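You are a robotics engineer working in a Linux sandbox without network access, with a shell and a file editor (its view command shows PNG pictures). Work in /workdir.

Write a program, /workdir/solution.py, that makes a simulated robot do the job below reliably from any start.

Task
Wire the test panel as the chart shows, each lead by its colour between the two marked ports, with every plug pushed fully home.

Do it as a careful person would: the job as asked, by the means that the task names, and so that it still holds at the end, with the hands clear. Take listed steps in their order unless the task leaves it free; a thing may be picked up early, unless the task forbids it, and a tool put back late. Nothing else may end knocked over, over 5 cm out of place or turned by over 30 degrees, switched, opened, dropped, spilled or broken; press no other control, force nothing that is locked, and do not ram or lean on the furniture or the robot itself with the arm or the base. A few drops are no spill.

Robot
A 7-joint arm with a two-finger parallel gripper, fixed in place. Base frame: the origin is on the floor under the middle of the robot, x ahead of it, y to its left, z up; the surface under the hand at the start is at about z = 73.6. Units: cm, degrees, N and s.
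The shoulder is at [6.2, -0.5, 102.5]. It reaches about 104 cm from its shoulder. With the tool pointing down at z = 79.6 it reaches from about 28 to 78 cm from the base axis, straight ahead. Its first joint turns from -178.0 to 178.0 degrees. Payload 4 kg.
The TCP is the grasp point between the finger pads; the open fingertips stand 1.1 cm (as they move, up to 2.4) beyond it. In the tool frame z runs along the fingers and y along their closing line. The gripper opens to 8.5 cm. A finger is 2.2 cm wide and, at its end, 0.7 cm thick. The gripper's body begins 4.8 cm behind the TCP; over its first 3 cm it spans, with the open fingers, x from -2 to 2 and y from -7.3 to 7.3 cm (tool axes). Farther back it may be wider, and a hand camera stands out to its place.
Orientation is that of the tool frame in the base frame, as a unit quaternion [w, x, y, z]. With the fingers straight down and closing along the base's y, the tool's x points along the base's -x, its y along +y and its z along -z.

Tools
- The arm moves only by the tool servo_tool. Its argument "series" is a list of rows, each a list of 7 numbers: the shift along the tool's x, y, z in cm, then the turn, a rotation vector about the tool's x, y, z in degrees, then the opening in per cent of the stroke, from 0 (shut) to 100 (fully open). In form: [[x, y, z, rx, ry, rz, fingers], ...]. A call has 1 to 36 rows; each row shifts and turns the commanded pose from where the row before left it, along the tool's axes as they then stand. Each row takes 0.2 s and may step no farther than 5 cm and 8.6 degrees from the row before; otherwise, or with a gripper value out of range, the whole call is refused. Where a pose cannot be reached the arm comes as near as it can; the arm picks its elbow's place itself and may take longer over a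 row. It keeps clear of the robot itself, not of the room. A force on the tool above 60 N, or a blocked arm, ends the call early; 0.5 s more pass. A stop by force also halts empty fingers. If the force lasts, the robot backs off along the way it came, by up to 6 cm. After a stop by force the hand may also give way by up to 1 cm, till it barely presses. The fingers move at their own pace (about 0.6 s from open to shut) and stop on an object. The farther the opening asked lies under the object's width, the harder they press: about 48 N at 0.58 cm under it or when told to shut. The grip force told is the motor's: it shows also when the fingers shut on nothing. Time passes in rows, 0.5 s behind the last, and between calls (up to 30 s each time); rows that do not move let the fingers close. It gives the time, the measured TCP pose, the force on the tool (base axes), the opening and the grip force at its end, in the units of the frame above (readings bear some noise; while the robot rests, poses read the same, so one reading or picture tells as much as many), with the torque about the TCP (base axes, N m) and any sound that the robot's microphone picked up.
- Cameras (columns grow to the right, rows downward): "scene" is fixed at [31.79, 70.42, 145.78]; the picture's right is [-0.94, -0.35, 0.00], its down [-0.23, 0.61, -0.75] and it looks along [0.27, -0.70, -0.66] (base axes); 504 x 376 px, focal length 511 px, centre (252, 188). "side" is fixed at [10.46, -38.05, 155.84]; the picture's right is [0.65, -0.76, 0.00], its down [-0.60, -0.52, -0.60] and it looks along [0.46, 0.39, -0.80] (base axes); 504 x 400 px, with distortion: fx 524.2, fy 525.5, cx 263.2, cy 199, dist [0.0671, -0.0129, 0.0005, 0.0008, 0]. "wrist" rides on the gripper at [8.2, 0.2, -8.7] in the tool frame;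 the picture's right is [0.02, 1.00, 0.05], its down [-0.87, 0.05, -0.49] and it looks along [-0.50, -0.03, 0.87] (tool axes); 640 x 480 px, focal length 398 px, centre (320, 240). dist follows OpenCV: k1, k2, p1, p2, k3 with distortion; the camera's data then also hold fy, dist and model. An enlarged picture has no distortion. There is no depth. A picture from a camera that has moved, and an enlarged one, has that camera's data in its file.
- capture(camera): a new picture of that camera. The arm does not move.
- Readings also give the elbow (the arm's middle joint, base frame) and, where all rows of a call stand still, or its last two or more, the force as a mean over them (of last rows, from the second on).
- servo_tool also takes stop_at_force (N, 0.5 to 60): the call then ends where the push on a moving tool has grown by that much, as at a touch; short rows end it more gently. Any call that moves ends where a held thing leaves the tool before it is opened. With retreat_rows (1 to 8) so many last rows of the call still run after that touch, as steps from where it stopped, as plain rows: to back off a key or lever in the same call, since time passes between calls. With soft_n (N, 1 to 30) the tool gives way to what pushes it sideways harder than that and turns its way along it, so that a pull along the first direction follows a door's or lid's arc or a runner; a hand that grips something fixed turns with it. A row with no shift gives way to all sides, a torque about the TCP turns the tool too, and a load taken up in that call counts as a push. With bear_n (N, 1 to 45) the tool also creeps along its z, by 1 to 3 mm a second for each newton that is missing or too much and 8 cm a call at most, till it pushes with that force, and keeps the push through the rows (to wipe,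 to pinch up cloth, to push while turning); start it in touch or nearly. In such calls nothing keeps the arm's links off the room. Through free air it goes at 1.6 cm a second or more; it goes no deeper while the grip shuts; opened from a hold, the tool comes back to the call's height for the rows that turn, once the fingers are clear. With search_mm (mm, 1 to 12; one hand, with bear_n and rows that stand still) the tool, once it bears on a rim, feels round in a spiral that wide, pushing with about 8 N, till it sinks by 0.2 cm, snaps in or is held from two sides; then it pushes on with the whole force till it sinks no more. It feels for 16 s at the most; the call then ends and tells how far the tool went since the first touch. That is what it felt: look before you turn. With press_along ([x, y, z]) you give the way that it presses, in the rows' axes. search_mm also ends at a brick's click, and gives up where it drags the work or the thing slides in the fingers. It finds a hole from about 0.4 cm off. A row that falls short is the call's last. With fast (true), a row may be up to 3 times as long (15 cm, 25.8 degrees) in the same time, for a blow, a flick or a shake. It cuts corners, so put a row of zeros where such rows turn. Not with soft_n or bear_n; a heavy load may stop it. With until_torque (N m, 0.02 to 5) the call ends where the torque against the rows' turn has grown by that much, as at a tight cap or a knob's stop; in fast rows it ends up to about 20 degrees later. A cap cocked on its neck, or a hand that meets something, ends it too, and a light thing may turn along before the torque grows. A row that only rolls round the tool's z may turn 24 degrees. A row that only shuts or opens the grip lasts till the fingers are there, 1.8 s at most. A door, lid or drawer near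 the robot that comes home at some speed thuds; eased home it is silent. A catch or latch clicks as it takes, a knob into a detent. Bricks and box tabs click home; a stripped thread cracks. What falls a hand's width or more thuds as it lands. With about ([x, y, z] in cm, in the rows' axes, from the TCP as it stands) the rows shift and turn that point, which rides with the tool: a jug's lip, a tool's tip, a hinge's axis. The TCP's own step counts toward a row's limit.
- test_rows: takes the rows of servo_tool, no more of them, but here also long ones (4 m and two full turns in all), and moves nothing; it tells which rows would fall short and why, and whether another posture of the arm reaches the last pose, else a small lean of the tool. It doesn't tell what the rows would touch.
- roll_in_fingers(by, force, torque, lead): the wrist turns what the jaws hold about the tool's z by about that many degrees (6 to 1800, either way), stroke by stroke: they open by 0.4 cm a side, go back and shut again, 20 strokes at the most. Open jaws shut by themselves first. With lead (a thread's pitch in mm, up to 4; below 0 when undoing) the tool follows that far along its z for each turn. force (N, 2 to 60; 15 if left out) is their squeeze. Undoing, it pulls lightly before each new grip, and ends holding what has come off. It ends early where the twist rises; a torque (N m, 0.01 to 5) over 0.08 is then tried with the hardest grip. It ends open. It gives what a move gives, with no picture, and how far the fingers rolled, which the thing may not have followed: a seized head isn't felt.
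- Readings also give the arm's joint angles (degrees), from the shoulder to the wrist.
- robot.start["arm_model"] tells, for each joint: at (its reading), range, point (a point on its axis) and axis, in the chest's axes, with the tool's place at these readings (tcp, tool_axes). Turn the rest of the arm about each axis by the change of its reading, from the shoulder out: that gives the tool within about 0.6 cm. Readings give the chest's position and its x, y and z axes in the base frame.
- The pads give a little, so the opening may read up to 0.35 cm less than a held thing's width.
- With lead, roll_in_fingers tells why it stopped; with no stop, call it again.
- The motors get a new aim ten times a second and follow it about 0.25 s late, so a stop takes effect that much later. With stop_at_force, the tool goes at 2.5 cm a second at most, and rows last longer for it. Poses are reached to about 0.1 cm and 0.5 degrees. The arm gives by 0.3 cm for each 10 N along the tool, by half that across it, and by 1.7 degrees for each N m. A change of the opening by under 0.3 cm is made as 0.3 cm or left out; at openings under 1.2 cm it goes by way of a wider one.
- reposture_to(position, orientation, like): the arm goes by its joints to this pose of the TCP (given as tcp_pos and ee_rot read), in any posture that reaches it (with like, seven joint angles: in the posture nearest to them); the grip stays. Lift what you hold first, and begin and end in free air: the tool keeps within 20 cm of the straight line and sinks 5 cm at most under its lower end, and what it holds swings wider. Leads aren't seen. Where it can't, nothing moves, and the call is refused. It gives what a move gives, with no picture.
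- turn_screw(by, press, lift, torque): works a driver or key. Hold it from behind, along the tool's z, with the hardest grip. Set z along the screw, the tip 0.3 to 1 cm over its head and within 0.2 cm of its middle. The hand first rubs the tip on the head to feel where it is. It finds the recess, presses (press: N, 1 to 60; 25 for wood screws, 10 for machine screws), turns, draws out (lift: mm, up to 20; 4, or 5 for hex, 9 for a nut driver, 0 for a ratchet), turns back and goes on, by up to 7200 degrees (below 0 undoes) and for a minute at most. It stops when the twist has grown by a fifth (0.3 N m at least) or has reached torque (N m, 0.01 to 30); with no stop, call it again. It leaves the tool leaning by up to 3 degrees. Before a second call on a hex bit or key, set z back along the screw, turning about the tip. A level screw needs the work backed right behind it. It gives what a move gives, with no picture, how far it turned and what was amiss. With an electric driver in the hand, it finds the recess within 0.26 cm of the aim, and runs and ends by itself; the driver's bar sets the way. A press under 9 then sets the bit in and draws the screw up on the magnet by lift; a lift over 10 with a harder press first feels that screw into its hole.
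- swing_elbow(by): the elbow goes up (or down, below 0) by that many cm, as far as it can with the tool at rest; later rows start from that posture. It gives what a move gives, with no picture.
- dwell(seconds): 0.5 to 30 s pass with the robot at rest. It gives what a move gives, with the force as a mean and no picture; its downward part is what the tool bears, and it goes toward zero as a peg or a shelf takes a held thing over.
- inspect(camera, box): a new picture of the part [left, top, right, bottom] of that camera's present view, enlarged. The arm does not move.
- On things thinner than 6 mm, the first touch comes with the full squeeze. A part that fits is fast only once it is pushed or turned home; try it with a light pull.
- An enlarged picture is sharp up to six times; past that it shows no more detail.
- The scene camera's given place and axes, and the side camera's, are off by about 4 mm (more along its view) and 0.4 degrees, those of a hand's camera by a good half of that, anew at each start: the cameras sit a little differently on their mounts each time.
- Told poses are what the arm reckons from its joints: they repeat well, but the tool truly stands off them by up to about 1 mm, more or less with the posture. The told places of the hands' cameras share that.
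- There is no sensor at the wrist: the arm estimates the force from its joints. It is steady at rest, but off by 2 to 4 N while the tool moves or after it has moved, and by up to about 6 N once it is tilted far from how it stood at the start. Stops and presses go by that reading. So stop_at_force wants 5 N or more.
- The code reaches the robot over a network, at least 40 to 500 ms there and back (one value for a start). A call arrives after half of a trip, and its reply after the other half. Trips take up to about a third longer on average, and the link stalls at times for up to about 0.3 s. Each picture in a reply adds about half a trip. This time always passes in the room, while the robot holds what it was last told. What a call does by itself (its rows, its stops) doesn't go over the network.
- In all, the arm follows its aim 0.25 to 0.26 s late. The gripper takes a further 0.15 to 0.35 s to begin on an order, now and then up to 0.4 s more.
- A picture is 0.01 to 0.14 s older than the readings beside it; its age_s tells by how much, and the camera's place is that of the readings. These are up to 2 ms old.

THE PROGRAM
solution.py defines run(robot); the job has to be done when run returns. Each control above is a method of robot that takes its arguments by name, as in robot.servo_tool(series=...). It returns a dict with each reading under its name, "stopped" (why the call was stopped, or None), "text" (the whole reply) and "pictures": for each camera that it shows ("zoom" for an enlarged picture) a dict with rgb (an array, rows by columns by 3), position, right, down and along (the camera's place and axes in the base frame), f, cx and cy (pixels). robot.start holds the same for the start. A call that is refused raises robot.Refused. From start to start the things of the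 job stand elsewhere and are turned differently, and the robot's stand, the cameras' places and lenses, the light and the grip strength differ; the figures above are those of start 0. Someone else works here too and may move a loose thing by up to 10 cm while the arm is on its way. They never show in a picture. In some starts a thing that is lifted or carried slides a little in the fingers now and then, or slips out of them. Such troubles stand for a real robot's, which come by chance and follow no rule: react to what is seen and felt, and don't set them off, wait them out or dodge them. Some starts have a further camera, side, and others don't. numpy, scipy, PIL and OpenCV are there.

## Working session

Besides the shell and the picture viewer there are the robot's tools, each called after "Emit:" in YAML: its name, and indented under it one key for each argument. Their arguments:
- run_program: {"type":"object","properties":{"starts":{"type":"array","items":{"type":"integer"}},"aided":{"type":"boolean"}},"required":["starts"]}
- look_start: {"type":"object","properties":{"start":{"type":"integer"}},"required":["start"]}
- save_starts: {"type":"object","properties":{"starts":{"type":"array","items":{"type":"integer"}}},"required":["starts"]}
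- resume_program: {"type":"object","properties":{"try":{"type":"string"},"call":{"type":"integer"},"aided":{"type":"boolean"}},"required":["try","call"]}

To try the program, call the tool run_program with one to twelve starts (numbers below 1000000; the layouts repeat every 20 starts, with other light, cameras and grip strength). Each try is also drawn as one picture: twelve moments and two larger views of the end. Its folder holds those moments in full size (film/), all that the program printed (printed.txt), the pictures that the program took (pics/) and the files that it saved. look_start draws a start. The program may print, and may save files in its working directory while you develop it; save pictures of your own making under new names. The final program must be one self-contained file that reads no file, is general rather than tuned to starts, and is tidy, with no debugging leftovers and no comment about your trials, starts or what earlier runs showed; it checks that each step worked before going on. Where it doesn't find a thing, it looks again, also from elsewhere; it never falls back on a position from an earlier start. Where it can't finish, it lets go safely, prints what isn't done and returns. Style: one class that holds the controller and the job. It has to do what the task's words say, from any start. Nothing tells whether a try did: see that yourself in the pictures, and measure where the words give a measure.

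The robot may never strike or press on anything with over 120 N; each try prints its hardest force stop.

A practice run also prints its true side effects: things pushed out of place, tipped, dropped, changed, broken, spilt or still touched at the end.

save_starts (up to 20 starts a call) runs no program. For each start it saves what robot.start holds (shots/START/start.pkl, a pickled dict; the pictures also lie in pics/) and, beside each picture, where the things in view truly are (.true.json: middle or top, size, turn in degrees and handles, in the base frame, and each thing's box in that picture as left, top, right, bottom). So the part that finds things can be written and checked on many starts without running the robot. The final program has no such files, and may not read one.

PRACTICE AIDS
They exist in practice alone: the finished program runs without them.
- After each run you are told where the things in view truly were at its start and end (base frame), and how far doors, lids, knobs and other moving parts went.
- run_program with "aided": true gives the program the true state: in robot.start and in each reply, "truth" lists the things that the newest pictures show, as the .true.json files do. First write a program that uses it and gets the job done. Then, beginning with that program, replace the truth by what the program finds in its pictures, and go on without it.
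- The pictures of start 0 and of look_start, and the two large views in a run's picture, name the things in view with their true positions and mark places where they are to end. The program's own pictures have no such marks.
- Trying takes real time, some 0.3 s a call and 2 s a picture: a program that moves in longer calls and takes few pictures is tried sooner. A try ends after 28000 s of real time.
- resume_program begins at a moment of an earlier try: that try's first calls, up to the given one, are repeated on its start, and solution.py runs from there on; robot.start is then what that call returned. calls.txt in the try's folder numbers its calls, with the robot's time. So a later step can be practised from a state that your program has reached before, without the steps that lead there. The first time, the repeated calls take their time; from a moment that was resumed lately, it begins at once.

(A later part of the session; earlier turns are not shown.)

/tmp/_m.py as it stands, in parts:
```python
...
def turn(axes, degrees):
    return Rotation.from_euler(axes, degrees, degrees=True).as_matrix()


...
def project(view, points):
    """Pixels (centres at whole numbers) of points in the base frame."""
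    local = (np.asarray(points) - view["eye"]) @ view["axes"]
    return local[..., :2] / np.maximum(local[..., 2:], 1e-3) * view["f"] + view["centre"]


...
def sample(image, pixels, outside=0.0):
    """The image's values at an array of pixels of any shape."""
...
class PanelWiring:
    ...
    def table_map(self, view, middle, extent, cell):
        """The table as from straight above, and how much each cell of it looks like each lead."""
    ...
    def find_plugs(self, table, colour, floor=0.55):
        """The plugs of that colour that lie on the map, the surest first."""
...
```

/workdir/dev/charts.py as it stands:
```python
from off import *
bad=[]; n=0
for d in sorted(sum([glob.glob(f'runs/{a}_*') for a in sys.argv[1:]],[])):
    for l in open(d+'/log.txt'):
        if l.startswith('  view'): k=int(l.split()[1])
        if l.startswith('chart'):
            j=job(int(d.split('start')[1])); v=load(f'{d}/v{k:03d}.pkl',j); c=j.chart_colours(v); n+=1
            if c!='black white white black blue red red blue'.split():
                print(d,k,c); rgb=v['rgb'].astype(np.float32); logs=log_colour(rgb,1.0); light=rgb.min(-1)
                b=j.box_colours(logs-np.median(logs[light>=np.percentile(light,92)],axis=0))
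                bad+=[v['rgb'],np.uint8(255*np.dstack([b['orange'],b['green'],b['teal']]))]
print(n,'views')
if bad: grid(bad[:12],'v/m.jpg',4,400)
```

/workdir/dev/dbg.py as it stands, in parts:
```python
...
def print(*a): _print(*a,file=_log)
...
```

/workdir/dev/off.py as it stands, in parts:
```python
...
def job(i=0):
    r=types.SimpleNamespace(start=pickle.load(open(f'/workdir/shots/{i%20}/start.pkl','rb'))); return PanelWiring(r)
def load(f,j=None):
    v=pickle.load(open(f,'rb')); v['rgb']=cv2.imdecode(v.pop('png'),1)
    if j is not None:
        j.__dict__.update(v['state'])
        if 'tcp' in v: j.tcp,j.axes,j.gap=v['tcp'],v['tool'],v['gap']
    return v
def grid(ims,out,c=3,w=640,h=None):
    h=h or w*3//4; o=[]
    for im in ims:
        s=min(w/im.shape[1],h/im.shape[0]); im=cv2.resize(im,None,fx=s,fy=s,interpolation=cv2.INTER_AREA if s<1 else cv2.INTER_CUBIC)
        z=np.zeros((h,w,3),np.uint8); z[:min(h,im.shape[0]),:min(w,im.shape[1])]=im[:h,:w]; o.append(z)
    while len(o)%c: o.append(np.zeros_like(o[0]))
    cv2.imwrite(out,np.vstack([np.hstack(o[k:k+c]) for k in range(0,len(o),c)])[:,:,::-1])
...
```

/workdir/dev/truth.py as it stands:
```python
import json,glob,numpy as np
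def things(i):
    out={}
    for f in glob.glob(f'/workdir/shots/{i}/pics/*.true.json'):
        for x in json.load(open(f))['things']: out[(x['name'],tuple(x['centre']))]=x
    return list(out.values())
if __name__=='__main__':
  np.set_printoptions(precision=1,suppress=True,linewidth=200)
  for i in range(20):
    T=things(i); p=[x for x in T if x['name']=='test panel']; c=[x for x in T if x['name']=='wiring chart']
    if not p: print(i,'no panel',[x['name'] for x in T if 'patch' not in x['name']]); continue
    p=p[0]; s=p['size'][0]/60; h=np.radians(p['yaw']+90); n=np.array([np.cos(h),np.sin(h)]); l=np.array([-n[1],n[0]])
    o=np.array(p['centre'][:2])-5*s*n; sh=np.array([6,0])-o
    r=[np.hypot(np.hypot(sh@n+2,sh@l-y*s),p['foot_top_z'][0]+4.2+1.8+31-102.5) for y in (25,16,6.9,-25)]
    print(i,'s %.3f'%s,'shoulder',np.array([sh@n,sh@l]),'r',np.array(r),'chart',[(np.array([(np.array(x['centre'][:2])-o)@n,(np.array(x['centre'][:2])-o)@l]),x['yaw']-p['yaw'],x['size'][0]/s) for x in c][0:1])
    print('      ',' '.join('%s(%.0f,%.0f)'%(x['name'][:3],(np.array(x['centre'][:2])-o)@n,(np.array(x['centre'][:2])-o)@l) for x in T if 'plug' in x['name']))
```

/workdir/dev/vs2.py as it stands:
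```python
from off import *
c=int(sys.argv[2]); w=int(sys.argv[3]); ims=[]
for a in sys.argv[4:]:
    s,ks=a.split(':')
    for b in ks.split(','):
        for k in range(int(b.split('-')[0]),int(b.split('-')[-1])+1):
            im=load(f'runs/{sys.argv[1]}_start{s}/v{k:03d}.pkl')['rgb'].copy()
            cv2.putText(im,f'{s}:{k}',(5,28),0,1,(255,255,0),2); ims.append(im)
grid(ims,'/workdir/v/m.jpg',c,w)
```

Emit:
run_program:
  starts: [0,1,5,6,7,8]
  aided: true

```text
start 0: the program ran to its end; ended at 833 s after 423 calls; force stops 0; side effects: none; picture: runs/010_start0/film.png
truly, at the start (base frame, cm): black patch lead middle [57.7, -6.9, 74.1]; black patch plug middle [51.7, 5.2, 74.3], turned 11.0 degrees; black patch plug middle [58.7, 5.1, 74.3], turned -21.0 degrees; white patch lead middle [54.5, -16.1, 74.0]; white patch plug middle [52.7, -6.0, 74.3], turned -166.0 degrees; white patch plug middle [61.5, -8.7, 74.3], turned 146.0 degrees; red patch lead middle [55.2, 14.8, 74.0]; red patch plug middle [46.7, 20.1, 74.3], turned -132.0 degrees; red patch plug middle [49.2, 21.6, 74.3], turned -130.0 degrees; blue patch lead middle [38.2, -9.6, 73.9]; blue patch plug middle [36.1, 6.1, 74.3], turned 171.0 degrees; blue patch plug middle [45.9, 1.9, 74.3], turned 173.0 degrees; test panel middle [74.6, 11.2, 78.1], turned -96.0 degrees; wiring chart middle [92.4, 5.3, 86.0], turned -100.0 degrees
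truly, at the end (base frame, cm): black patch lead middle [56.2, 17.8, 74.6]; black patch plug middle [57.5, 27.8, 75.1], turned 52.0 degrees; black patch plug middle [66.1, 11.5, 74.3], turned -77.0 degrees; white patch lead middle [62.3, 24.5, 75.4]; white patch plug middle [68.2, 19.1, 77.8], turned 83.0 degrees; white patch plug middle [69.2, 28.6, 77.8], turned 84.0 degrees; red patch lead middle [59.9, 1.9, 75.8]; red patch plug middle [65.8, -4.7, 77.8], turned -96.0 degrees; red patch plug middle [66.8, 4.8, 77.8], turned 84.0 degrees; blue patch lead middle [60.4, -6.5, 75.2]; blue patch plug middle [64.8, -14.1, 77.8], turned 84.0 degrees; blue patch plug middle [67.2, 9.5, 77.8], turned 82.0 degrees; test panel middle [74.7, 11.2, 78.1], turned -96.0 degrees

start 1: the program ran to its end; ended at 946 s after 416 calls; force stops 0; side effects: none; picture: runs/010_start1/film.png
truly, at the start (base frame, cm): black patch lead middle [50.5, 14.7, 75.3]; black patch plug middle [45.4, 27.3, 75.5], turned -168.0 degrees; black patch plug middle [49.7, 28.4, 75.7], turned -160.0 degrees; white patch lead middle [61.8, 6.9, 75.2]; white patch plug middle [55.4, 14.0, 75.5], turned -150.0 degrees; white patch plug middle [59.0, 15.9, 75.6], turned -157.0 degrees; red patch lead middle [48.1, 26.2, 75.2]; red patch plug middle [41.4, 28.5, 75.5], turned -133.0 degrees; red patch plug middle [39.9, 31.3, 75.5], turned 51.0 degrees; blue patch lead middle [41.2, 1.4, 75.2]; blue patch plug middle [31.9, 9.6, 75.5], turned -150.0 degrees; blue patch plug middle [31.9, 13.2, 75.5], turned -135.0 degrees; test panel middle [64.9, 39.9, 79.0], turned -79.0 degrees; wiring chart middle [84.7, 42.0, 87.9], turned -79.0 degrees
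truly, at the end (base frame, cm): black patch lead middle [51.3, 27.1, 75.7]; black patch plug middle [49.0, 24.8, 75.5], turned -173.0 degrees; black patch plug middle [48.3, 38.5, 75.5], turned -78.0 degrees; white patch lead middle [45.4, 43.8, 76.6]; white patch plug middle [57.1, 45.1, 78.7], turned 101.0 degrees; white patch plug middle [46.6, 49.0, 75.6], turned -87.0 degrees; red patch lead middle [52.8, 25.4, 76.5]; red patch plug middle [59.7, 32.1, 78.7], turned 100.0 degrees; red patch plug middle [61.4, 23.5, 78.7], turned -79.0 degrees; blue patch lead middle [44.5, 25.7, 75.7]; blue patch plug middle [58.8, 36.4, 78.7], turned 101.0 degrees; blue patch plug middle [31.5, 16.6, 75.5], turned -43.0 degrees; test panel middle [64.9, 39.9, 79.0], turned -79.0 degrees

start 5: the program ran to its end; ended at 983 s after 456 calls; force stops 0; side effects: none; picture: runs/010_start5/film.png
truly, at the start (base frame, cm): black patch lead middle [45.4, -16.3, 73.5]; black patch plug middle [44.5, -4.6, 73.8], turned -172.0 degrees; black patch plug middle [51.5, -1.9, 73.8], turned 166.0 degrees; white patch lead middle [49.8, -21.7, 73.5]; white patch plug middle [51.6, -11.7, 73.8], turned 154.0 degrees; white patch plug middle [54.6, -13.9, 73.8], turned 154.0 degrees; red patch lead middle [53.1, 3.0, 73.6]; red patch plug middle [46.6, 7.7, 73.8], turned -141.0 degrees; red patch plug middle [43.9, 6.7, 73.8], turned -123.0 degrees; blue patch lead middle [34.4, -9.9, 73.5]; blue patch plug middle [32.6, 1.3, 73.8], turned -154.0 degrees; blue patch plug middle [39.1, 4.2, 73.8], turned 127.0 degrees; test panel middle [72.1, 7.8, 77.6], turned -99.0 degrees; wiring chart middle [88.3, 3.7, 87.2], turned -99.0 degrees
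truly, at the end (base frame, cm): black patch lead middle [54.6, -0.5, 74.7]; black patch plug middle [54.5, 12.6, 73.8], turned -89.0 degrees; black patch plug middle [54.6, 7.2, 74.1], turned -132.0 degrees; white patch lead middle [64.2, 25.7, 78.7]; white patch plug middle [66.1, 16.2, 77.3], turned -100.0 degrees; white patch plug middle [67.7, 25.7, 77.3], turned -107.0 degrees; red patch lead middle [60.0, -3.7, 75.8]; red patch plug middle [63.7, 1.8, 77.3], turned 80.0 degrees; red patch plug middle [62.2, -7.7, 77.3], turned -99.0 degrees; blue patch lead middle [53.0, -7.5, 75.0]; blue patch plug middle [64.5, 6.6, 77.3], turned 79.0 degrees; blue patch plug middle [60.6, -17.0, 77.3], turned 77.0 degrees; test panel middle [72.1, 7.8, 77.6], turned -99.0 degrees

start 6: the program ran to its end; ended at 669 s after 313 calls; force stops 0; side effects: none; picture: runs/010_start6/film.png
truly, at the start (base frame, cm): black patch lead middle [51.1, -15.3, 74.7]; black patch plug middle [55.1, -2.1, 74.9], turned 152.0 degrees; black patch plug middle [58.7, -3.9, 74.9], turned 153.0 degrees; white patch lead middle [45.7, -14.9, 74.8]; white patch plug middle [41.9, -5.5, 74.9], turned -175.0 degrees; white patch plug middle [49.4, -5.5, 74.9], turned -180.0 degrees; red patch lead middle [52.6, 2.4, 75.2]; red patch plug middle [42.8, 3.5, 74.9], turned -122.0 degrees; red patch plug middle [44.5, 5.7, 74.9], turned -101.0 degrees; blue patch lead middle [33.6, -25.1, 74.6]; blue patch plug middle [30.3, -12.4, 74.9], turned -179.0 degrees; blue patch plug middle [32.1, -10.6, 74.9], turned -160.0 degrees; test panel middle [72.3, 2.8, 78.6], turned -102.0 degrees; wiring chart middle [89.0, -3.5, 88.3], turned -102.0 degrees
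truly, at the end (base frame, cm): black patch lead middle [63.1, 21.4, 77.3]; black patch plug middle [70.8, 29.1, 78.3], turned 78.0 degrees; black patch plug middle [65.8, 6.7, 78.3], turned 75.0 degrees; white patch lead middle [59.8, 17.9, 76.3]; white patch plug middle [69.0, 20.2, 78.3], turned 76.0 degrees; white patch plug middle [67.0, 11.2, 78.3], turned 76.0 degrees; red patch lead middle [57.4, -7.7, 76.6]; red patch plug middle [62.0, -11.5, 78.4], turned -108.0 degrees; red patch plug middle [64.0, -2.5, 78.3], turned 77.0 degrees; blue patch lead middle [50.5, -8.9, 75.8]; blue patch plug middle [65.0, 2.1, 78.3], turned 77.0 degrees; blue patch plug middle [60.1, -20.4, 78.3], turned 77.0 degrees; test panel middle [72.4, 2.8, 78.6], turned -102.0 degrees

start 7: the program ran to its end; ended at 4 s after 4 calls; force stops 0; side effects: none; picture: runs/010_start7/film.png
truly, at the start (base frame, cm): black patch lead middle [53.5, -7.5, 73.8]; black patch plug middle [48.5, 7.9, 74.1], turned -165.0 degrees; black patch plug middle [54.9, 3.4, 74.1], turned -156.0 degrees; white patch lead middle [63.3, -11.5, 74.2]; white patch plug middle [63.8, -7.0, 74.1], turned 134.0 degrees; white patch plug middle [68.7, -0.2, 74.1], turned 159.0 degrees; red patch lead middle [52.6, 25.3, 74.2]; red patch plug middle [47.3, 16.9, 74.1], turned -52.0 degrees; red patch plug middle [44.8, 20.2, 74.1], turned -53.0 degrees; blue patch lead middle [45.8, -8.2, 73.8]; blue patch plug middle [39.5, 4.1, 74.1], turned 138.0 degrees; blue patch plug middle [43.6, 1.4, 74.1], turned -107.0 degrees; test panel middle [75.1, 20.9, 78.0], turned -82.0 degrees
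truly, at the end (base frame, cm): black patch lead middle [53.5, -7.5, 73.8]; black patch plug middle [48.5, 7.9, 74.1], turned -165.0 degrees; black patch plug middle [54.9, 3.4, 74.1], turned -156.0 degrees; white patch lead middle [63.3, -11.5, 74.2]; white patch plug middle [63.8, -7.0, 74.1], turned 134.0 degrees; white patch plug middle [68.7, -0.2, 74.1], turned 159.0 degrees; red patch lead middle [52.6, 25.3, 74.2]; red patch plug middle [47.3, 16.9, 74.1], turned -52.0 degrees; red patch plug middle [44.8, 20.2, 74.1], turned -53.0 degrees; blue patch lead middle [45.8, -8.2, 73.8]; blue patch plug middle [39.5, 4.1, 74.1], turned 138.0 degrees; blue patch plug middle [43.6, 1.4, 74.1], turned -107.0 degrees

start 8: the program ran to its end; ended at 805 s after 424 calls; force stops 0; side effects: none; picture: runs/010_start8/film.png
truly, at the start (base frame, cm): black patch lead middle [56.6, -35.4, 73.5]; black patch plug middle [50.2, -22.8, 73.7], turned -43.0 degrees; black patch plug middle [62.1, -23.6, 73.7], turned -135.0 degrees; white patch lead middle [57.9, -15.1, 73.5]; white patch plug middle [53.0, -6.6, 73.7], turned -166.0 degrees; white patch plug middle [57.1, -5.6, 73.7], turned -168.0 degrees; red patch lead middle [59.9, 3.9, 73.4]; red patch plug middle [50.4, 2.6, 73.7], turned -94.0 degrees; red patch plug middle [50.7, 4.2, 73.7], turned -88.0 degrees; blue patch lead middle [41.7, -24.5, 73.4]; blue patch plug middle [43.1, -13.6, 73.7], turned 180.0 degrees; blue patch plug middle [43.2, -9.3, 73.7], turned -166.0 degrees
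truly, at the end (base frame, cm): black patch lead middle [53.4, -1.7, 74.1]; black patch plug middle [55.6, 5.1, 74.4], turned -111.0 degrees; black patch plug middle [63.4, 6.0, 73.8], turned -101.0 degrees; white patch lead middle [61.0, 3.7, 74.5]; white patch plug middle [45.1, 1.2, 73.7], turned -89.0 degrees; white patch plug middle [75.0, 9.0, 77.2], turned 79.0 degrees; red patch lead middle [61.4, 5.4, 73.4]; red patch plug middle [52.6, 2.3, 73.8], turned -86.0 degrees; red patch plug middle [52.0, 4.5, 73.9], turned -82.0 degrees; blue patch lead middle [56.9, -3.8, 75.1]; blue patch plug middle [61.9, -6.8, 73.7], turned 68.0 degrees; blue patch plug middle [73.2, -0.4, 77.2], turned 79.0 degrees; test panel middle [80.7, 0.7, 77.5], turned -100.0 degrees
```

```bash
cd /workdir && python3 dev/brief.py runs/010_* | sed 's/stopped in row \([0-9]*\): the force[ a-z]*/row\1 /g'; cat runs/010_start7/log.txt | cut -c1-400
```

```text
##### runs/010_start0
 survey 41 0.023 chart8
r0 c19 v12: s8 ex-white G(0.0,-0.0) P(2 n7 max16 end0.1 snap) ok2
r1 c47 v17: s1 ex-white G(0.3,0.2) P(1 n7 max16 end0.0 snap) ok1
r2 c75 v22: s6 ex-red shift [-5. -2.] 3 G(0.4,0.4)
r3 c89 v26: s6 ex-red shift [4. 3.] 3 G(0.5,0.1)
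r4 c106 v30: s6 ex-blue G(0.0,-0.0) P(4 n10 max17 end0.1 snap) ok4
r5 c140 v36: s1 OOR ex-blue G(0.0,0.0) P(7 n7 max18 end0.0 snap) ok7
r6 c184 v49: s4 ex-red G(0.0,-0.0) P(5 n5 max14 end0.0 snap) ok5
r7 c212 v55: s1 ex-red G(0.0,0.1) P(6 n7 max18 end0.2 snap) ok6
r8 c241 v60: s2 OOR OOR ex-black OOR OOR OOR OOR OOR OOR OOR OOR G(0.0,9.0)
r9 c259 v63: POSTURE s2 ex-black shift [-5.  1.] 1 G(0.0,0.0)
r10 c277 v67: s2 ex-black G(0.0,-0.0) SLID70 [  0.1  -0.   -0.2 -11.4] H70(-0.3,0.0,0.4,-12) H71(-0.2,0.0,0.3,10) NOPORT71 FAIL 1.33 None gap3=0.86/0.06
r11 c300 v73: s2 ex-black shift [-1. 13.] 2 G(0.0,-0.0)
r12 c315 v76: s2 OOR OOR ex-black OOR OOR OOR OOR OOR OOR OOR G(0.3,8.0)
r13 c333 v79: POSTURE s2 OOR OOR ex-black OOR OOR OOR OOR OOR OOR OOR G(0.9,7.4)
r14 c352 v82: POSTURE s2 OOR OOR ex-black OOR OOR OOR OOR OOR OOR OOR G(1.0,8.0)
r15 c371 v85: POSTURE s2 ex-black shift [-9.  4.] 3 G(0.7,3.8)
r16 c383 v88: s2 OOR OOR ex-black OOR OOR OOR OOR OOR OOR OOR G(1.7,8.0)
r17 c401 v91: POSTURE s2 OOR OOR ex-black shift [-4.  5.] 1 OOR OOR OOR OOR OOR OOR OOR G(0.0,10.7)
r18 c419 v94: POSTURE END [1, 2, 4, 5, 6, 7] Not done: no black plug is fully home in Not done: no black plug is fully home in real 864.8829627037048
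##### runs/010_start1
 survey 44 0.020 chart8
r0 c19 v12: s8 ex-white G(0.2,0.0) P(2 n6 max12 end0.0 snap) ok2
r1 c46 v17: s1 ex-white G(0.6,0.1) FAIL 1.26 stopped in row 4: the held thi gap1=0.17/0.12
r2 c65 v21: s1 ex-white G(0.3,0.0) SLID24 [ 0.2  0.  -0.   4.8] UNFIT FAIL 1.18 None gap1=0.18/0.11
r3 c86 v26: s1 ex-white G(0.0,0.1) UNFIT FAIL 1.26 None gap1=0.17/0.11
r4 c107 v31: s1 ex-white G(0.0,-0.0) UNFIT FAIL 1.26 None gap1=0.18/0.13
r5 c128 v36: s7 ex-white G(0.0,-0.0) UNFIT FAIL 1.18 None gap1=0.18/0.11
r6 c149 v41: s7 ex-red G(0.0,0.3) UNFIT FAIL 1.26 None gap5=1.47/0.12
r7 c170 v46: s7 ex-red G(0.0,-0.0) P(5 n5 max16 end0.1 snap) ok5
r8 c196 v51: s1 ex-red G(0.0,-0.0) P(6 n8 max14 end0.1 snap) ok6
r9 c225 v56: s5 ex-blue G(0.0,0.0) P(4 n7 max18 end0.2 snap) ok4
r10 c254 v61: s1 OOR OOR ex-blue OOR OOR OOR OOR OOR OOR OOR G(0.0,9.8)
r11 c272 v64: POSTURE s1 OOR OOR ex-blue shift [5. 0.] 2 OOR OOR OOR OOR OOR OOR OOR G(0.0,9.7)
r12 c290 v67: POSTURE s1 OOR OOR ex-blue OOR OOR OOR OOR OOR OOR OOR G(0.7,9.7)
r13 c309 v70: POSTURE s1 OOR OOR ex-blue shift [5. 0.] 1 OOR OOR OOR OOR OOR OOR OOR G(0.0,10.2)
r14 c327 v73: POSTURE s4 ex-white G(0.0,0.0) UNFIT FAIL 1.26 None gap1=0.18/0.11
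r15 c349 v78: s4 ex-white G(0.0,0.0) UNFIT FAIL 1.26 None gap1=0.18/0.12
r16 c370 v83: s4 ex-black G(0.0,-0.1) UNFIT FAIL 1.26 None gap3=0.61/0.1
r17 c392 v88: s4 ex-black G(0.0,-0.0) UNFIT FAIL 1.18 None gap3=0.59/0.1
r18 c413 v93: END [2, 4, 5, 6] Not done: no black plug is fully home in Not done: no white plug is fully home in Not done: no black plug is fully home in Not done: no blue plug is fully home in  real 1010.4869861602783
##### runs/010_start5
 survey 43 0.017 chart8
r0 c19 v12: s8 ex-black G(0.0,0.0) UNFIT FAIL 1.32 None gap3=1.04/0.1
r1 c40 v17: s8 ex-white G(0.1,0.0) NOPORT20 FAIL 1.32 None gap2=-0.03/0.21
r2 c61 v22: s8 ex-white G(0.1,0.0) P(2 n9 max18 end-0.0 snap) ok2
r3 c91 v27: s1 ex-white G(0.2,0.1) P(1 n10 max17 end-0.0 snap) ok1
r4 c122 v32: s6 ex-black G(0.0,-0.0) UNFIT FAIL 1.36 None gap3=0.62/0.11
r5 c145 v38: s6 ex-red shift [ 2. -5.] 2 G(0.4,0.3)
r6 c161 v42: POSTURE s6 ex-red shift [-1. -9.] 8 G(0.4,-0.0)
r7 c179 v46: s6 ex-red G(0.0,0.0) NOPORT50 FAIL 1.36 None gap5=1.55/0.14
r8 c202 v52: s6 ex-black G(0.0,0.0) UNFIT FAIL 1.36 None gap3=0.60/0.09
r9 c225 v58: s6 ex-red G(0.0,-0.0) NOPORT61 FAIL 1.32 None gap5=1.55/0.13
r10 c246 v63: s6 ex-red G(0.0,-0.0) P(5 n7 max17 end0.0 snap) ok5
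r11 c274 v68: s1 ex-red G(0.6,0.3) SLID71 [ 0.1 -0.  -0.1  9.3] H71(0.1,-0.1,-0.0,3) NOPORT72 FAIL 1.4 None gap6=1.52/0.09
r12 c297 v74: s1 ex-red G(0.6,0.1) SLID77 [-0.1 -0.   0.1 -7.9] P(6 n11 max19 end0.1 snap) ok6
r13 c332 v80: s4 ex-black G(0.0,0.0) UNFIT FAIL 1.36 None gap3=0.62/0.13
r14 c353 v85: s4 OOR ex-blue G(0.0,0.0) P(4 n10 max20 end0.1 snap) ok4
r15 c384 v90: s1 ex-blue G(0.4,0.3) FAIL 1.44 row13 7=-0.08/0.22
r16 c404 v94: s1 ex-blue G(0.5,0.0) P(7 n7 max16 end0.0 snap) ok7
r17 c432 v99: s2 ex-black G(0.0,0.1) UNFIT FAIL 1.36 None gap3=1.02/0.11
r18 c453 v104: END [1, 2, 4, 5, 6, 7] Not done: no black plug is fully home in Not done: no black plug is fully home in real 1181.9740526676178
##### runs/010_start6
 survey 42 0.010 chart8
r0 c19 v12: s8 ex-white G(0.0,0.0) P(2 n4 max13 end0.1 snap) ok2
r1 c44 v17: s1 ex-white G(0.0,0.1) P(1 n5 max12 end0.0 snap) ok1
r2 c70 v22: s6 ex-black G(0.0,0.0) UNFIT FAIL 1.28 None gap3=0.23/0.12
r3 c91 v27: s6 ex-black G(0.2,-0.0) P(3 n5 max13 end0.1 snap) ok3
r4 c118 v32: s1 ex-black shift [-7.  8.] 5 G(0.3,0.0)
r5 c133 v35: s1 ex-black shift [-5.  0.] 2 G(0.1,-0.0)
r6 c148 v38: s1 ex-black G(0.0,-0.0) P(0 n7 max16 end-0.0 snap) ok0
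r7 c176 v43: s4 OOR ex-blue G(0.2,-0.0) P(4 n3 max11 end0.1 snap) ok4
r8 c200 v48: s1 ex-blue G(0.4,0.3) P(7 n3 max11 end0.1 snap) ok7
r9 c225 v53: s2 ex-red shift [ 5. -2.] 4 G(0.2,0.0)
r10 c240 v56: POSTURE s2 ex-red G(0.0,0.0) P(5 n5 max14 end0.1 snap) ok5
r11 c267 v61: s1 ex-red G(0.0,0.0) P(6 n6 max23 end0.1 snap) ok6 ok0 ok1 ok2 ok3 ok4 ok5 ok6 ok7 END [0, 1, 2, 3, 4, 5, 6, 7] real 749.9898886680603
##### runs/010_start7
 Stopped, as the robot refused a move: it END [] real 2.51397705078125
##### runs/010_start8
 survey 41 0.038 chart7 chart6 chart7 chart6 chart0 chart8
r0 c29 v17: s8 ex-white G(0.0,0.0) P(2 n4 max14 end0.0 snap) ok2
r1 c58 v24: s1 OOR OOR ex-white OOR OOR OOR OOR OOR OOR OOR OOR OOR OOR OOR OOR G(0.0,11.1)
r2 c80 v27: POSTURE s1 OOR OOR ex-white shift [-2.  9.] 2 OOR OOR OOR OOR OOR OOR G(0.0,10.0)
r3 c98 v30: POSTURE s1 OOR OOR ex-white shift [-2.  9.] 1 OOR OOR OOR OOR OOR OOR G(0.0,10.0)
r4 c116 v33: POSTURE s1 OOR OOR ex-white OOR OOR OOR OOR OOR OOR OOR OOR OOR OOR OOR OOR G(0.7,11.0)
r5 c139 v36: POSTURE s7 ex-black G(0.0,0.1) UNFIT FAIL 1.32 None gap3=0.64/0.06
r6 c165 v43: s7 ex-blue G(0.0,-0.0) P(4 n7 max16 end0.8 snap) T! T(0.5,-0.1,0.1) ok4
r7 c197 v50: s1 ex-blue G(0.4,0.0) FAIL 1.32 row6 7=-0.07/0.17
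r8 c216 v54: s1 ex-blue G(0.4,0.1) FAIL 1.32 row10 7=-0.07/0.16
r9 c235 v58: s1 ex-blue G(0.5,0.3) FAIL 1.32 row6 7=-0.07/0.16
r10 c254 v62: s1 ex-blue G(1.0,0.3) FAIL 1.32 row6 T(-0.2,-0.2,0.2) gap7=-0.07/0.15
r11 c273 v66: s6 OOR OOR ex-white OOR OOR OOR OOR OOR OOR OOR OOR OOR OOR OOR OOR G(0.4,11.1)
r12 c295 v69: POSTURE s6 ex-black G(0.0,0.0) UNFIT FAIL 1.32 None gap3=0.60/0.08
r13 c319 v75: s7 ex-black shift [-9.  1.] 9 G(0.5,0.1)
r14 c338 v80: s7 OOR OOR ex-white OOR OOR OOR OOR OOR OOR OOR OOR OOR OOR OOR OOR G(0.0,11.0)
r15 c360 v83: POSTURE s6 ex-black G(0.0,0.1) SLID86 [-0.1 -0.1  0.   4.6] UNFIT FAIL 1.32 None gap3=0.37/0.05
r16 c382 v88: s6 ex-black G(0.1,0.0) SLID91 [-0.1 -0.1  0.2  1.3] UNFIT FAIL 1.32 None gap3=0.61/0.06
r17 c403 v93: s6 OOR OOR ex-red shift [-3.  7.] 3 covered OOR OOR OOR OOR OOR OOR G(2.0,10.3)
r18 c420 v96: POSTURE END [2, 4] Not done: no black plug is fully home in Not done: no white plug is fully home in Not done: no black plug is fully home in Not done: no red plug is fully home in p Not done: no red plug is fully home in p Not done: no blue plug is fully home in  real 871.0368716716766
  . t0.0 [ 45.93   1.97 103.9 ] [0. 0. 0.] F [0. 0. 0.] gap 8.53 0.0 J [-41  25 -64  91  23  78 154]  
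  view 0 call 0
  view 1 call 0
  view 2 call 0
Stopped, as the robot refused a move: it found no way there; nothing moved
  . t1.7 [ 45.93   1.99 103.9 ] [-0.  0.  0.] F [0. 0. 0.] gap 8.53 0.1 J [-41  25 -64  91  23  78 154]  
  . t3.1 [ 45.94   1.99 106.91] [-0.1  0.   0.1] F [ 3.1  0.8 -1.2] gap 8.53 0.0 J [-41  24 -65  87  21  83 156]  
  . t3.9 [ 43.94   1.9  107.83] [-0.1 -0.1  0.1] F [ 2.  -0.6  0. ] gap 8.53 0.1 J [-45  20 -67  89  19  83 158]  
END []
real 2.51397705078125
```

```bash
cd /workdir && cat > rd <<'E'
#!/bin/sh
awk "/=== round $2 /,/=== round $(($2+1)) /" runs/$1/log.txt | sed 's/  */ /g; s/\[ /[/g' | grep -v '^efforts\|^scan' | cut -c1-${4:-200} | sed -n "${3:-1,200}p"
E
chmod +x rd; ./rd 010_start0 8 2,8 290; ./rd 010_start8 1 2,8 290;  ./rd 010_start1 10 2,8 290; echo; ./rd 010_start1 1 11,17 260; echo; ./rd 010_start8 6 1,60 | grep 'push\|fit\|port'; ./rd 010_start8 7 11,17;  grep -h '# port' runs/010*/log.txt | sed 's/array//g; s/  */ /g' | cut -c9-50 | paste -sd' '
```

```text
 . t486.4 [48.83 4.54 100.76] [-6.2 -0.1 -12.8] F [1.3 0.9 -0.4] gap 8.53 0.0 J [-24 37 -52 77 -158 -90 -33] 
 view 60 call 243
 . t492.3 [47.63 10.99 87.16] [-186. -0.4 -11.6] F [-0.3 -0.2 1.1] gap 8.53 0.1 J [-30 58 -86 114 -107 -73 92] 
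 view 61 call 245
 . t495.9 [47.75 13.29 87.16] [-101. -0.1 -11.6] F [0.2 1.2 -1.3] gap 8.53 0.1 J [-21 98 -129 107 -93 -118 175] ['out of reach, approached as far as the arm can: row 12 (row 12: joint 6, 7 at its end (1 is at the shoulder); short by 0.3 cm and 7.0 degrees)']
 . t496.7 [47.69 13.32 87.17] [-101. -0. -11.5] F [1.2 0.6 -0.9] gap 8.53 0.0 J [-21 98 -128 107 -93 -118 175] ['out of reach, approached as far as the arm can: row 1 (row 1: joint 6, 7 at its end (1 is at the shoulder); short by 0.2 cm and 8.0 degrees)']
 view 62 call 248
 . t110.5 [56.12 -6.79 100.7 ] [-10.6 -0.2 -13.2] F [-0.9 -1.2 -0.8] gap 8.53 0.1 J [-31 51 -61 57 -143 -104 -28] 
 view 24 call 60
 . t117.4 [42.03 10.6 86.6 ] [-171.7 0.1 -12.1] F [0.4 1.9 -0.4] gap 8.53 0.0 J [-32 66 -99 125 -102 -82 93] 
 view 25 call 62
 . t120.6 [42.06 8.55 86.55] [-95.4 -0. -12.1] F [-0.9 -0.1 -0.4] gap 8.53 0.1 J [-29 99 -130 118 -101 -118 175] ['out of reach, approached as far as the arm can: row 11 (row 11: joint 6, 7 at its end (1 is at the shoulder); short by 0.3 cm and 8.0 degrees)']
 . t121.4 [42.03 8.66 86.57] [-95. 0. -12.1] F [-1. 0.1 -0.5] gap 8.53 0.1 J [-29 99 -130 118 -101 -118 176] ['out of reach, approached as far as the arm can: row 1 (row 1: joint 6, 7 at its end (1 is at the shoulder); short by 0.2 cm and 8.0 degrees)']
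 view 26 call 65
 . t581.5 [47.44 25.01 102.18] [11.3 0.2 -12.9] F [0. -0.2 -2. ] gap 8.51 0.0 J [1 50 -71 63 -143 -102 -48] 
 view 61 call 256
 . t588.9 [20.97 21.49 88.33] [-133. 0.1 -12. ] F [-0.2 0.7 -0.7] gap 8.51 0.1 J [8 71 -121 142 -114 -97 72] 
 view 62 call 258
 . t593.0 [22.67 19.69 88.39] [-38.9 0. -12.1] F [-0.6 -0.1 -1.4] gap 8.51 0.0 J [6 96 -139 132 -121 -117 176] ['out of reach, approached as far as the arm can: row 13 (row 13: joint 6, 7 at its end (1 is at the shoulder); short by 0.3 cm and 8.0 degrees)']
 . t594.0 [22.6 19.77 88.37] [-38.4 -0.1 -12. ] F [-0.7 0.3 -1.5] gap 8.51 0.0 J [6 96 -139 131 -121 -117 176] ['out of reach, approached as far as the arm can: row 1 (row 1: joint 6, 7 at its end (1 is at the shoulder); short by 0.2 cm and 8.0 degrees)']
 view 63 call 261

 . t128.5 [51.87 20.81 77.47] [-60.6 0.3 -7. ] F [1.2 -1.7 -0.5] gap 2.77 0.1 J [-2 53 -38 92 -148 -47 -107] 
grip {'cost': 0.6373203, 'place': array([51.818, 20.771, 77.396]), 'attitude': array([-60.412, 0. , -6.913]), 'opening': 2.7486381558796644, 'point': array([51.927, 21.086, 75.577]), 'width': 1.2486381558796644} short 0.07407639456977222
 . t130.4 [51.88 20.8 77.52] [-60.7 0.4 -6.9] F [1.5 -1.8 0.2] gap 1.18 33.3 J [-2 53 -38 92 -148 -47 -107] 
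 . t133.2 [51.89 21.61 82.46] [-60.7 0.4 -7. ] F [0.9 -2.3 -2. ] gap 1.26 33.5 J [-3 49 -41 90 -151 -53 -106] stopped in row 4: the held thing left the tool; the commande 
FAIL 1.26 stopped in row 4: the held thing left the tool; the commanded pose is now the measured one
 . t134.3 [51.89 21.62 82.45] [-60.8 0.3 -7. ] F [1. -2.2 -2. ] gap 1.26 33.4 J [-3 49 -41 90 -151 -53 -106] 
 . t136.5 [50.36 24.4 82.9 ] [-60.7 0.3 0.1] F [-1.3 0.2 -1.1] gap 1.26 33.7 J [7 46 -37 91 -148 -54 -116] 

 # fit [-0.025 -0.008 -0.006 0.938] 0.45 [-0.22 -0.023 0.113 -4.982] 0.47
 # port 4 [(array([-0.006, -0.002]), 0.84473294)]
 push blue 4 [-0.379 -0.025 -0.091] 8.8 False
 push blue 4 [-0.271 -0.005 -0.181] 10.5 False
 push blue 4 [-0.243 0.011 -0.201] 14.3 False
 push blue 4 [-0.224 0.014 -0.201] 16.5 False
 push blue 4 [-0.035 0.04 -0.231] 16.2 False
 push blue 4 [0.222 0.078 -0.211] 15.6 True
 push blue 4 [0.773 0.07 -0.221] 10.0 True
 . t396.6 [68.49 1.84 75.69] [-12.1 -0.3 -11.6] F [0. -1.3 -1.1] gap 2.88 0.1 J [-9 73 -34 41 -151 -83 -25] 
grip {'cost': 0.4444541931152344, 'place': array([68.433, 1.871, 75.649]), 'attitude': array([-11.815, 0. , -11.942]), 'opening': 2.8486428852060595, 'point': array([68.145, 2.187, 74.006]), 'width': 
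 . t399.1 [68.49 1.83 75.7 ] [-12.1 -0.3 -11.6] F [0. -2.5 -0.9] gap 1.32 29.1 J [-9 73 -34 41 -151 -83 -25] 
 . t403.4 [65.11 1. 82.75] [-12. -0.2 -11.8] F [1. 0.7 -2. ] gap 1.32 28.7 J [-13 64 -36 51 -152 -84 -27] stopped in row 6: the force on the tool changed by as much a 
FAIL 1.32 stopped in row 6: the force on the tool changed by as much as was asked; the commanded pose now lies on the row's line, as far along as the tool got
 . t404.2 [65.06 1.11 82.77] [-12. -0.2 -11.9] F [1.4 -0.2 -2.3] gap 1.32 28.8 J [-13 63 -36 51 -152 -84 -27] 
 . t406.1 [62.68 1.92 81. ] [-11.9 -0.1 0.5] F [6.5 0.1 -3.3] gap 1.32 29.1 J [-20 56 -43 78 -140 -62 -42] 
2 [(([ 0.023, -0.021]), 0.787724)] 1 [(([-0.042, -0.001]), 0.79938)] 4 [(([-0.003, -0.004]), 0.80984247)] 7 [(([-0.017, 0.051]), 0.78622675)] 5 [(([ 0.006, -0.002]), 0.78283894)] 6 [(([-0.027, 0.014]), 0.80992687)] 3 [] 2 [(([0.023, 0.036]), 0.81488913)] 5 [(([0.003, 0.027]), 0.818826)] 6 [(([-0.006, 0.023]), 0.8148829)] 4 [(([0.004, 0.034]), 0.8368142)] 2 [] 2 [(([-0.03 , -0.035]), 0.8012243)] 1 [(([-0.034, -0.009]), 0.7952897)] 5 [] 5 [] 5 [(([-0.015, 0.019]), 0.7907078)] 6 [] 6 [(([ 0.003, -0.036]), 0.8394494)] 4 [(([-0.056, -0.011]), 0.7801301)] 7 [(([ 0.001, -0.006]), 0.7568017)] 2 [(([-0.015, -0.033]), 0.79510105)] 1 [(([-0.006, 0.017]), 0.74897057)] 3 [(([0.013, 0.033]), 0.70361346)] 0 [(([-0.033, 0.019]), 0.6200092)] 4 [(([ 0.008, -0.009]), 0.8108511)] 7 [(([-0.035, -0.009]), 0.7443207)] 5 [(([-0.012, 0.014]), 0.7829365)] 6 [(([-0.011, 0.033]), 0.821615)] 2 [(([-0.057, -0.001]), 0.831352)] 4 [(([-0.006, -0.002]), 0.84473294)]
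```

```bash
cd /workdir && ./py dev/vs2.py 010 4 400 0:69-71 5:20,50,70,71 8:11,12,52,60 1:19
```

```text
(no output)
```

View /workdir/v/m.jpg

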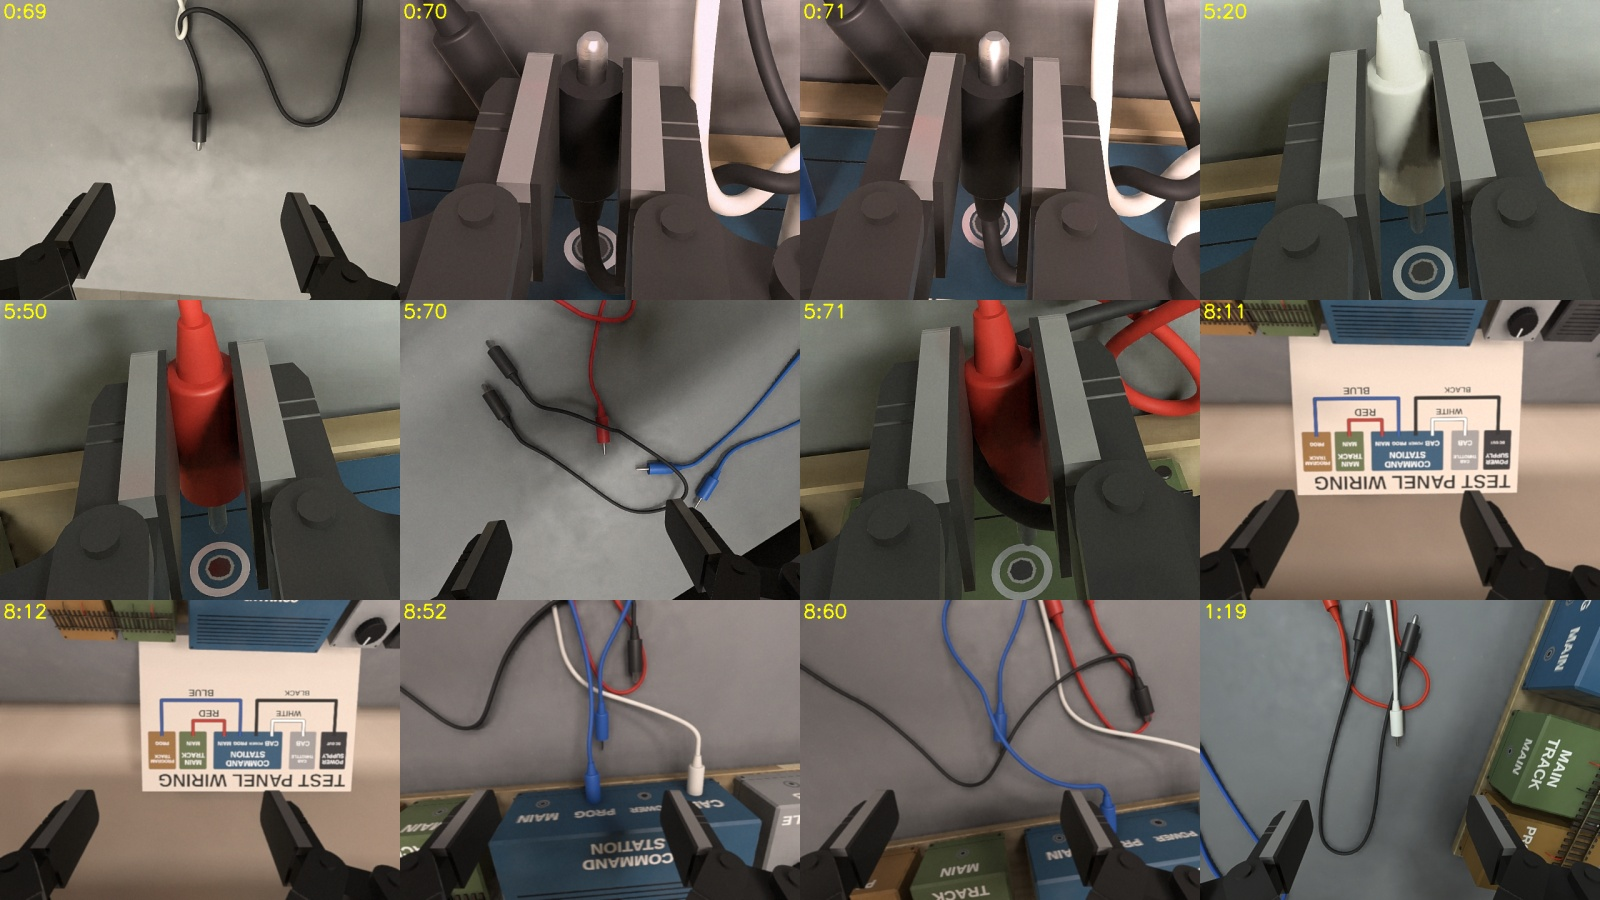

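```bash
cd /workdir && cat > dev/exams.py <<'E'
from off import *
def exams(*runs):
    for d in sorted(sum([glob.glob(f'runs/{a}') for a in runs],[])):
        for l in open(d+'/log.txt'):
            if l.startswith('  view'): k=int(l.split()[1])
            if l.startswith('examine'):
                yield d,k,l.split()[1],np.array([float(x) for x in l.split('[')[1].split(']')[0].split()])
_J={}
def at(d,k):
    s=int(d.split('start')[1])%20
    if s not in _J: _J[s]=job(s)
    return _J[s],load(f'{d}/v{k:03d}.pkl',_J[s])
def crop(j,v,pose,half=(4.5,2.2),c=0.04):
    t,r=np.mgrid[-half[0]:half[0]:c,-half[1]:half[1]:c]
    return sample(v['rgb'],project(v,pose[:3]+np.dstack([t,r,0*t])@turn("ZY",pose[3:5]*[1,-1]).T))
E
cat > /tmp/c.py <<'E'
from exams import *
R=[]
for d,k,col,pose in exams('009_*','010_*'):
    j,v=at(d,k); out=[]
    for lo,hi,w in ((-1.0,1.0,0.35),(-2.3,-1.0,0.12)):
        t,r=np.meshgrid(np.arange(lo,hi,0.05),np.linspace(-w,w,7),indexing='ij')
        P=pose[:3]+j.scale*np.dstack([t,r,0*t])@turn("ZY",pose[3:5]*[1,-1]).T
        L=np.log(sample(v['rgb'].astype(np.float32),project(v,P))+15)
        L=ndimage.uniform_filter1d(L,4,axis=0)
        out.append(np.ptp(L,axis=0).max(-1).mean())
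    im=crop(j,v,pose); cv2.putText(im,'%.2f %.2f'%tuple(out),(2,12),0,0.45,(255,255,0),1); cv2.putText(im,f'{d[6:8]}/{d.split("start")[1]}:{k}',(2,220),0,0.45,(255,255,0),1)
    R.append((max(out),im))
R.sort(key=lambda r:-r[0]); print(len(R),np.round([r[0] for r in R[::8]],2)); grid([r[1] for r in R[:42]],'v/m.jpg',14,110,225)
j,v=at('runs/010_start0',69); pose=[p for d,k,c,p in exams('010_start0') if k==69][0]
t=j.table_map(v,pose[:3],(18,18),0.06); j.distinct=lambda x:x
for p in j.find_plugs(t,'black',0.3): print(p['pose'],p['support'])
E
./py /tmp/c.py; ./py dev/charts.py 010 >/tmp/o; cat /tmp/o;  ./py /tmp/c.py >/dev/null
```

```text
161 [1.26 0.69 0.57 0.49 0.45 0.44 0.42 0.39 0.37 0.36 0.35 0.34 0.33 0.31 0.3  0.27 0.22 0.19 0.08 0.06 0.01]
[ 46.294  22.765  74.403 167.625  -0.119] 0.560604
[ 46.238  22.812  74.406 352.872   0.062] 0.7288424
[ 47.17   22.607  74.406 169.757  -0.105] 0.54471946
[ 47.206  22.321  74.404 352.172  -0.018] 0.42859507
[55.202 23.179 74.404  9.783  0.053] 0.41177467
runs/010_start8 11 ['black', 'white', 'black', 'blue', 'red', 'red', 'blue']
runs/010_start8 12 ['black', 'black', 'blue', 'red', 'red', 'blue']
runs/010_start8 13 ['black', 'white', 'black', 'blue', 'red', 'red', 'blue']
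runs/010_start8 14 ['black', 'black', 'blue', 'red', 'red', 'blue']
runs/010_start8 15 []
10 views
```

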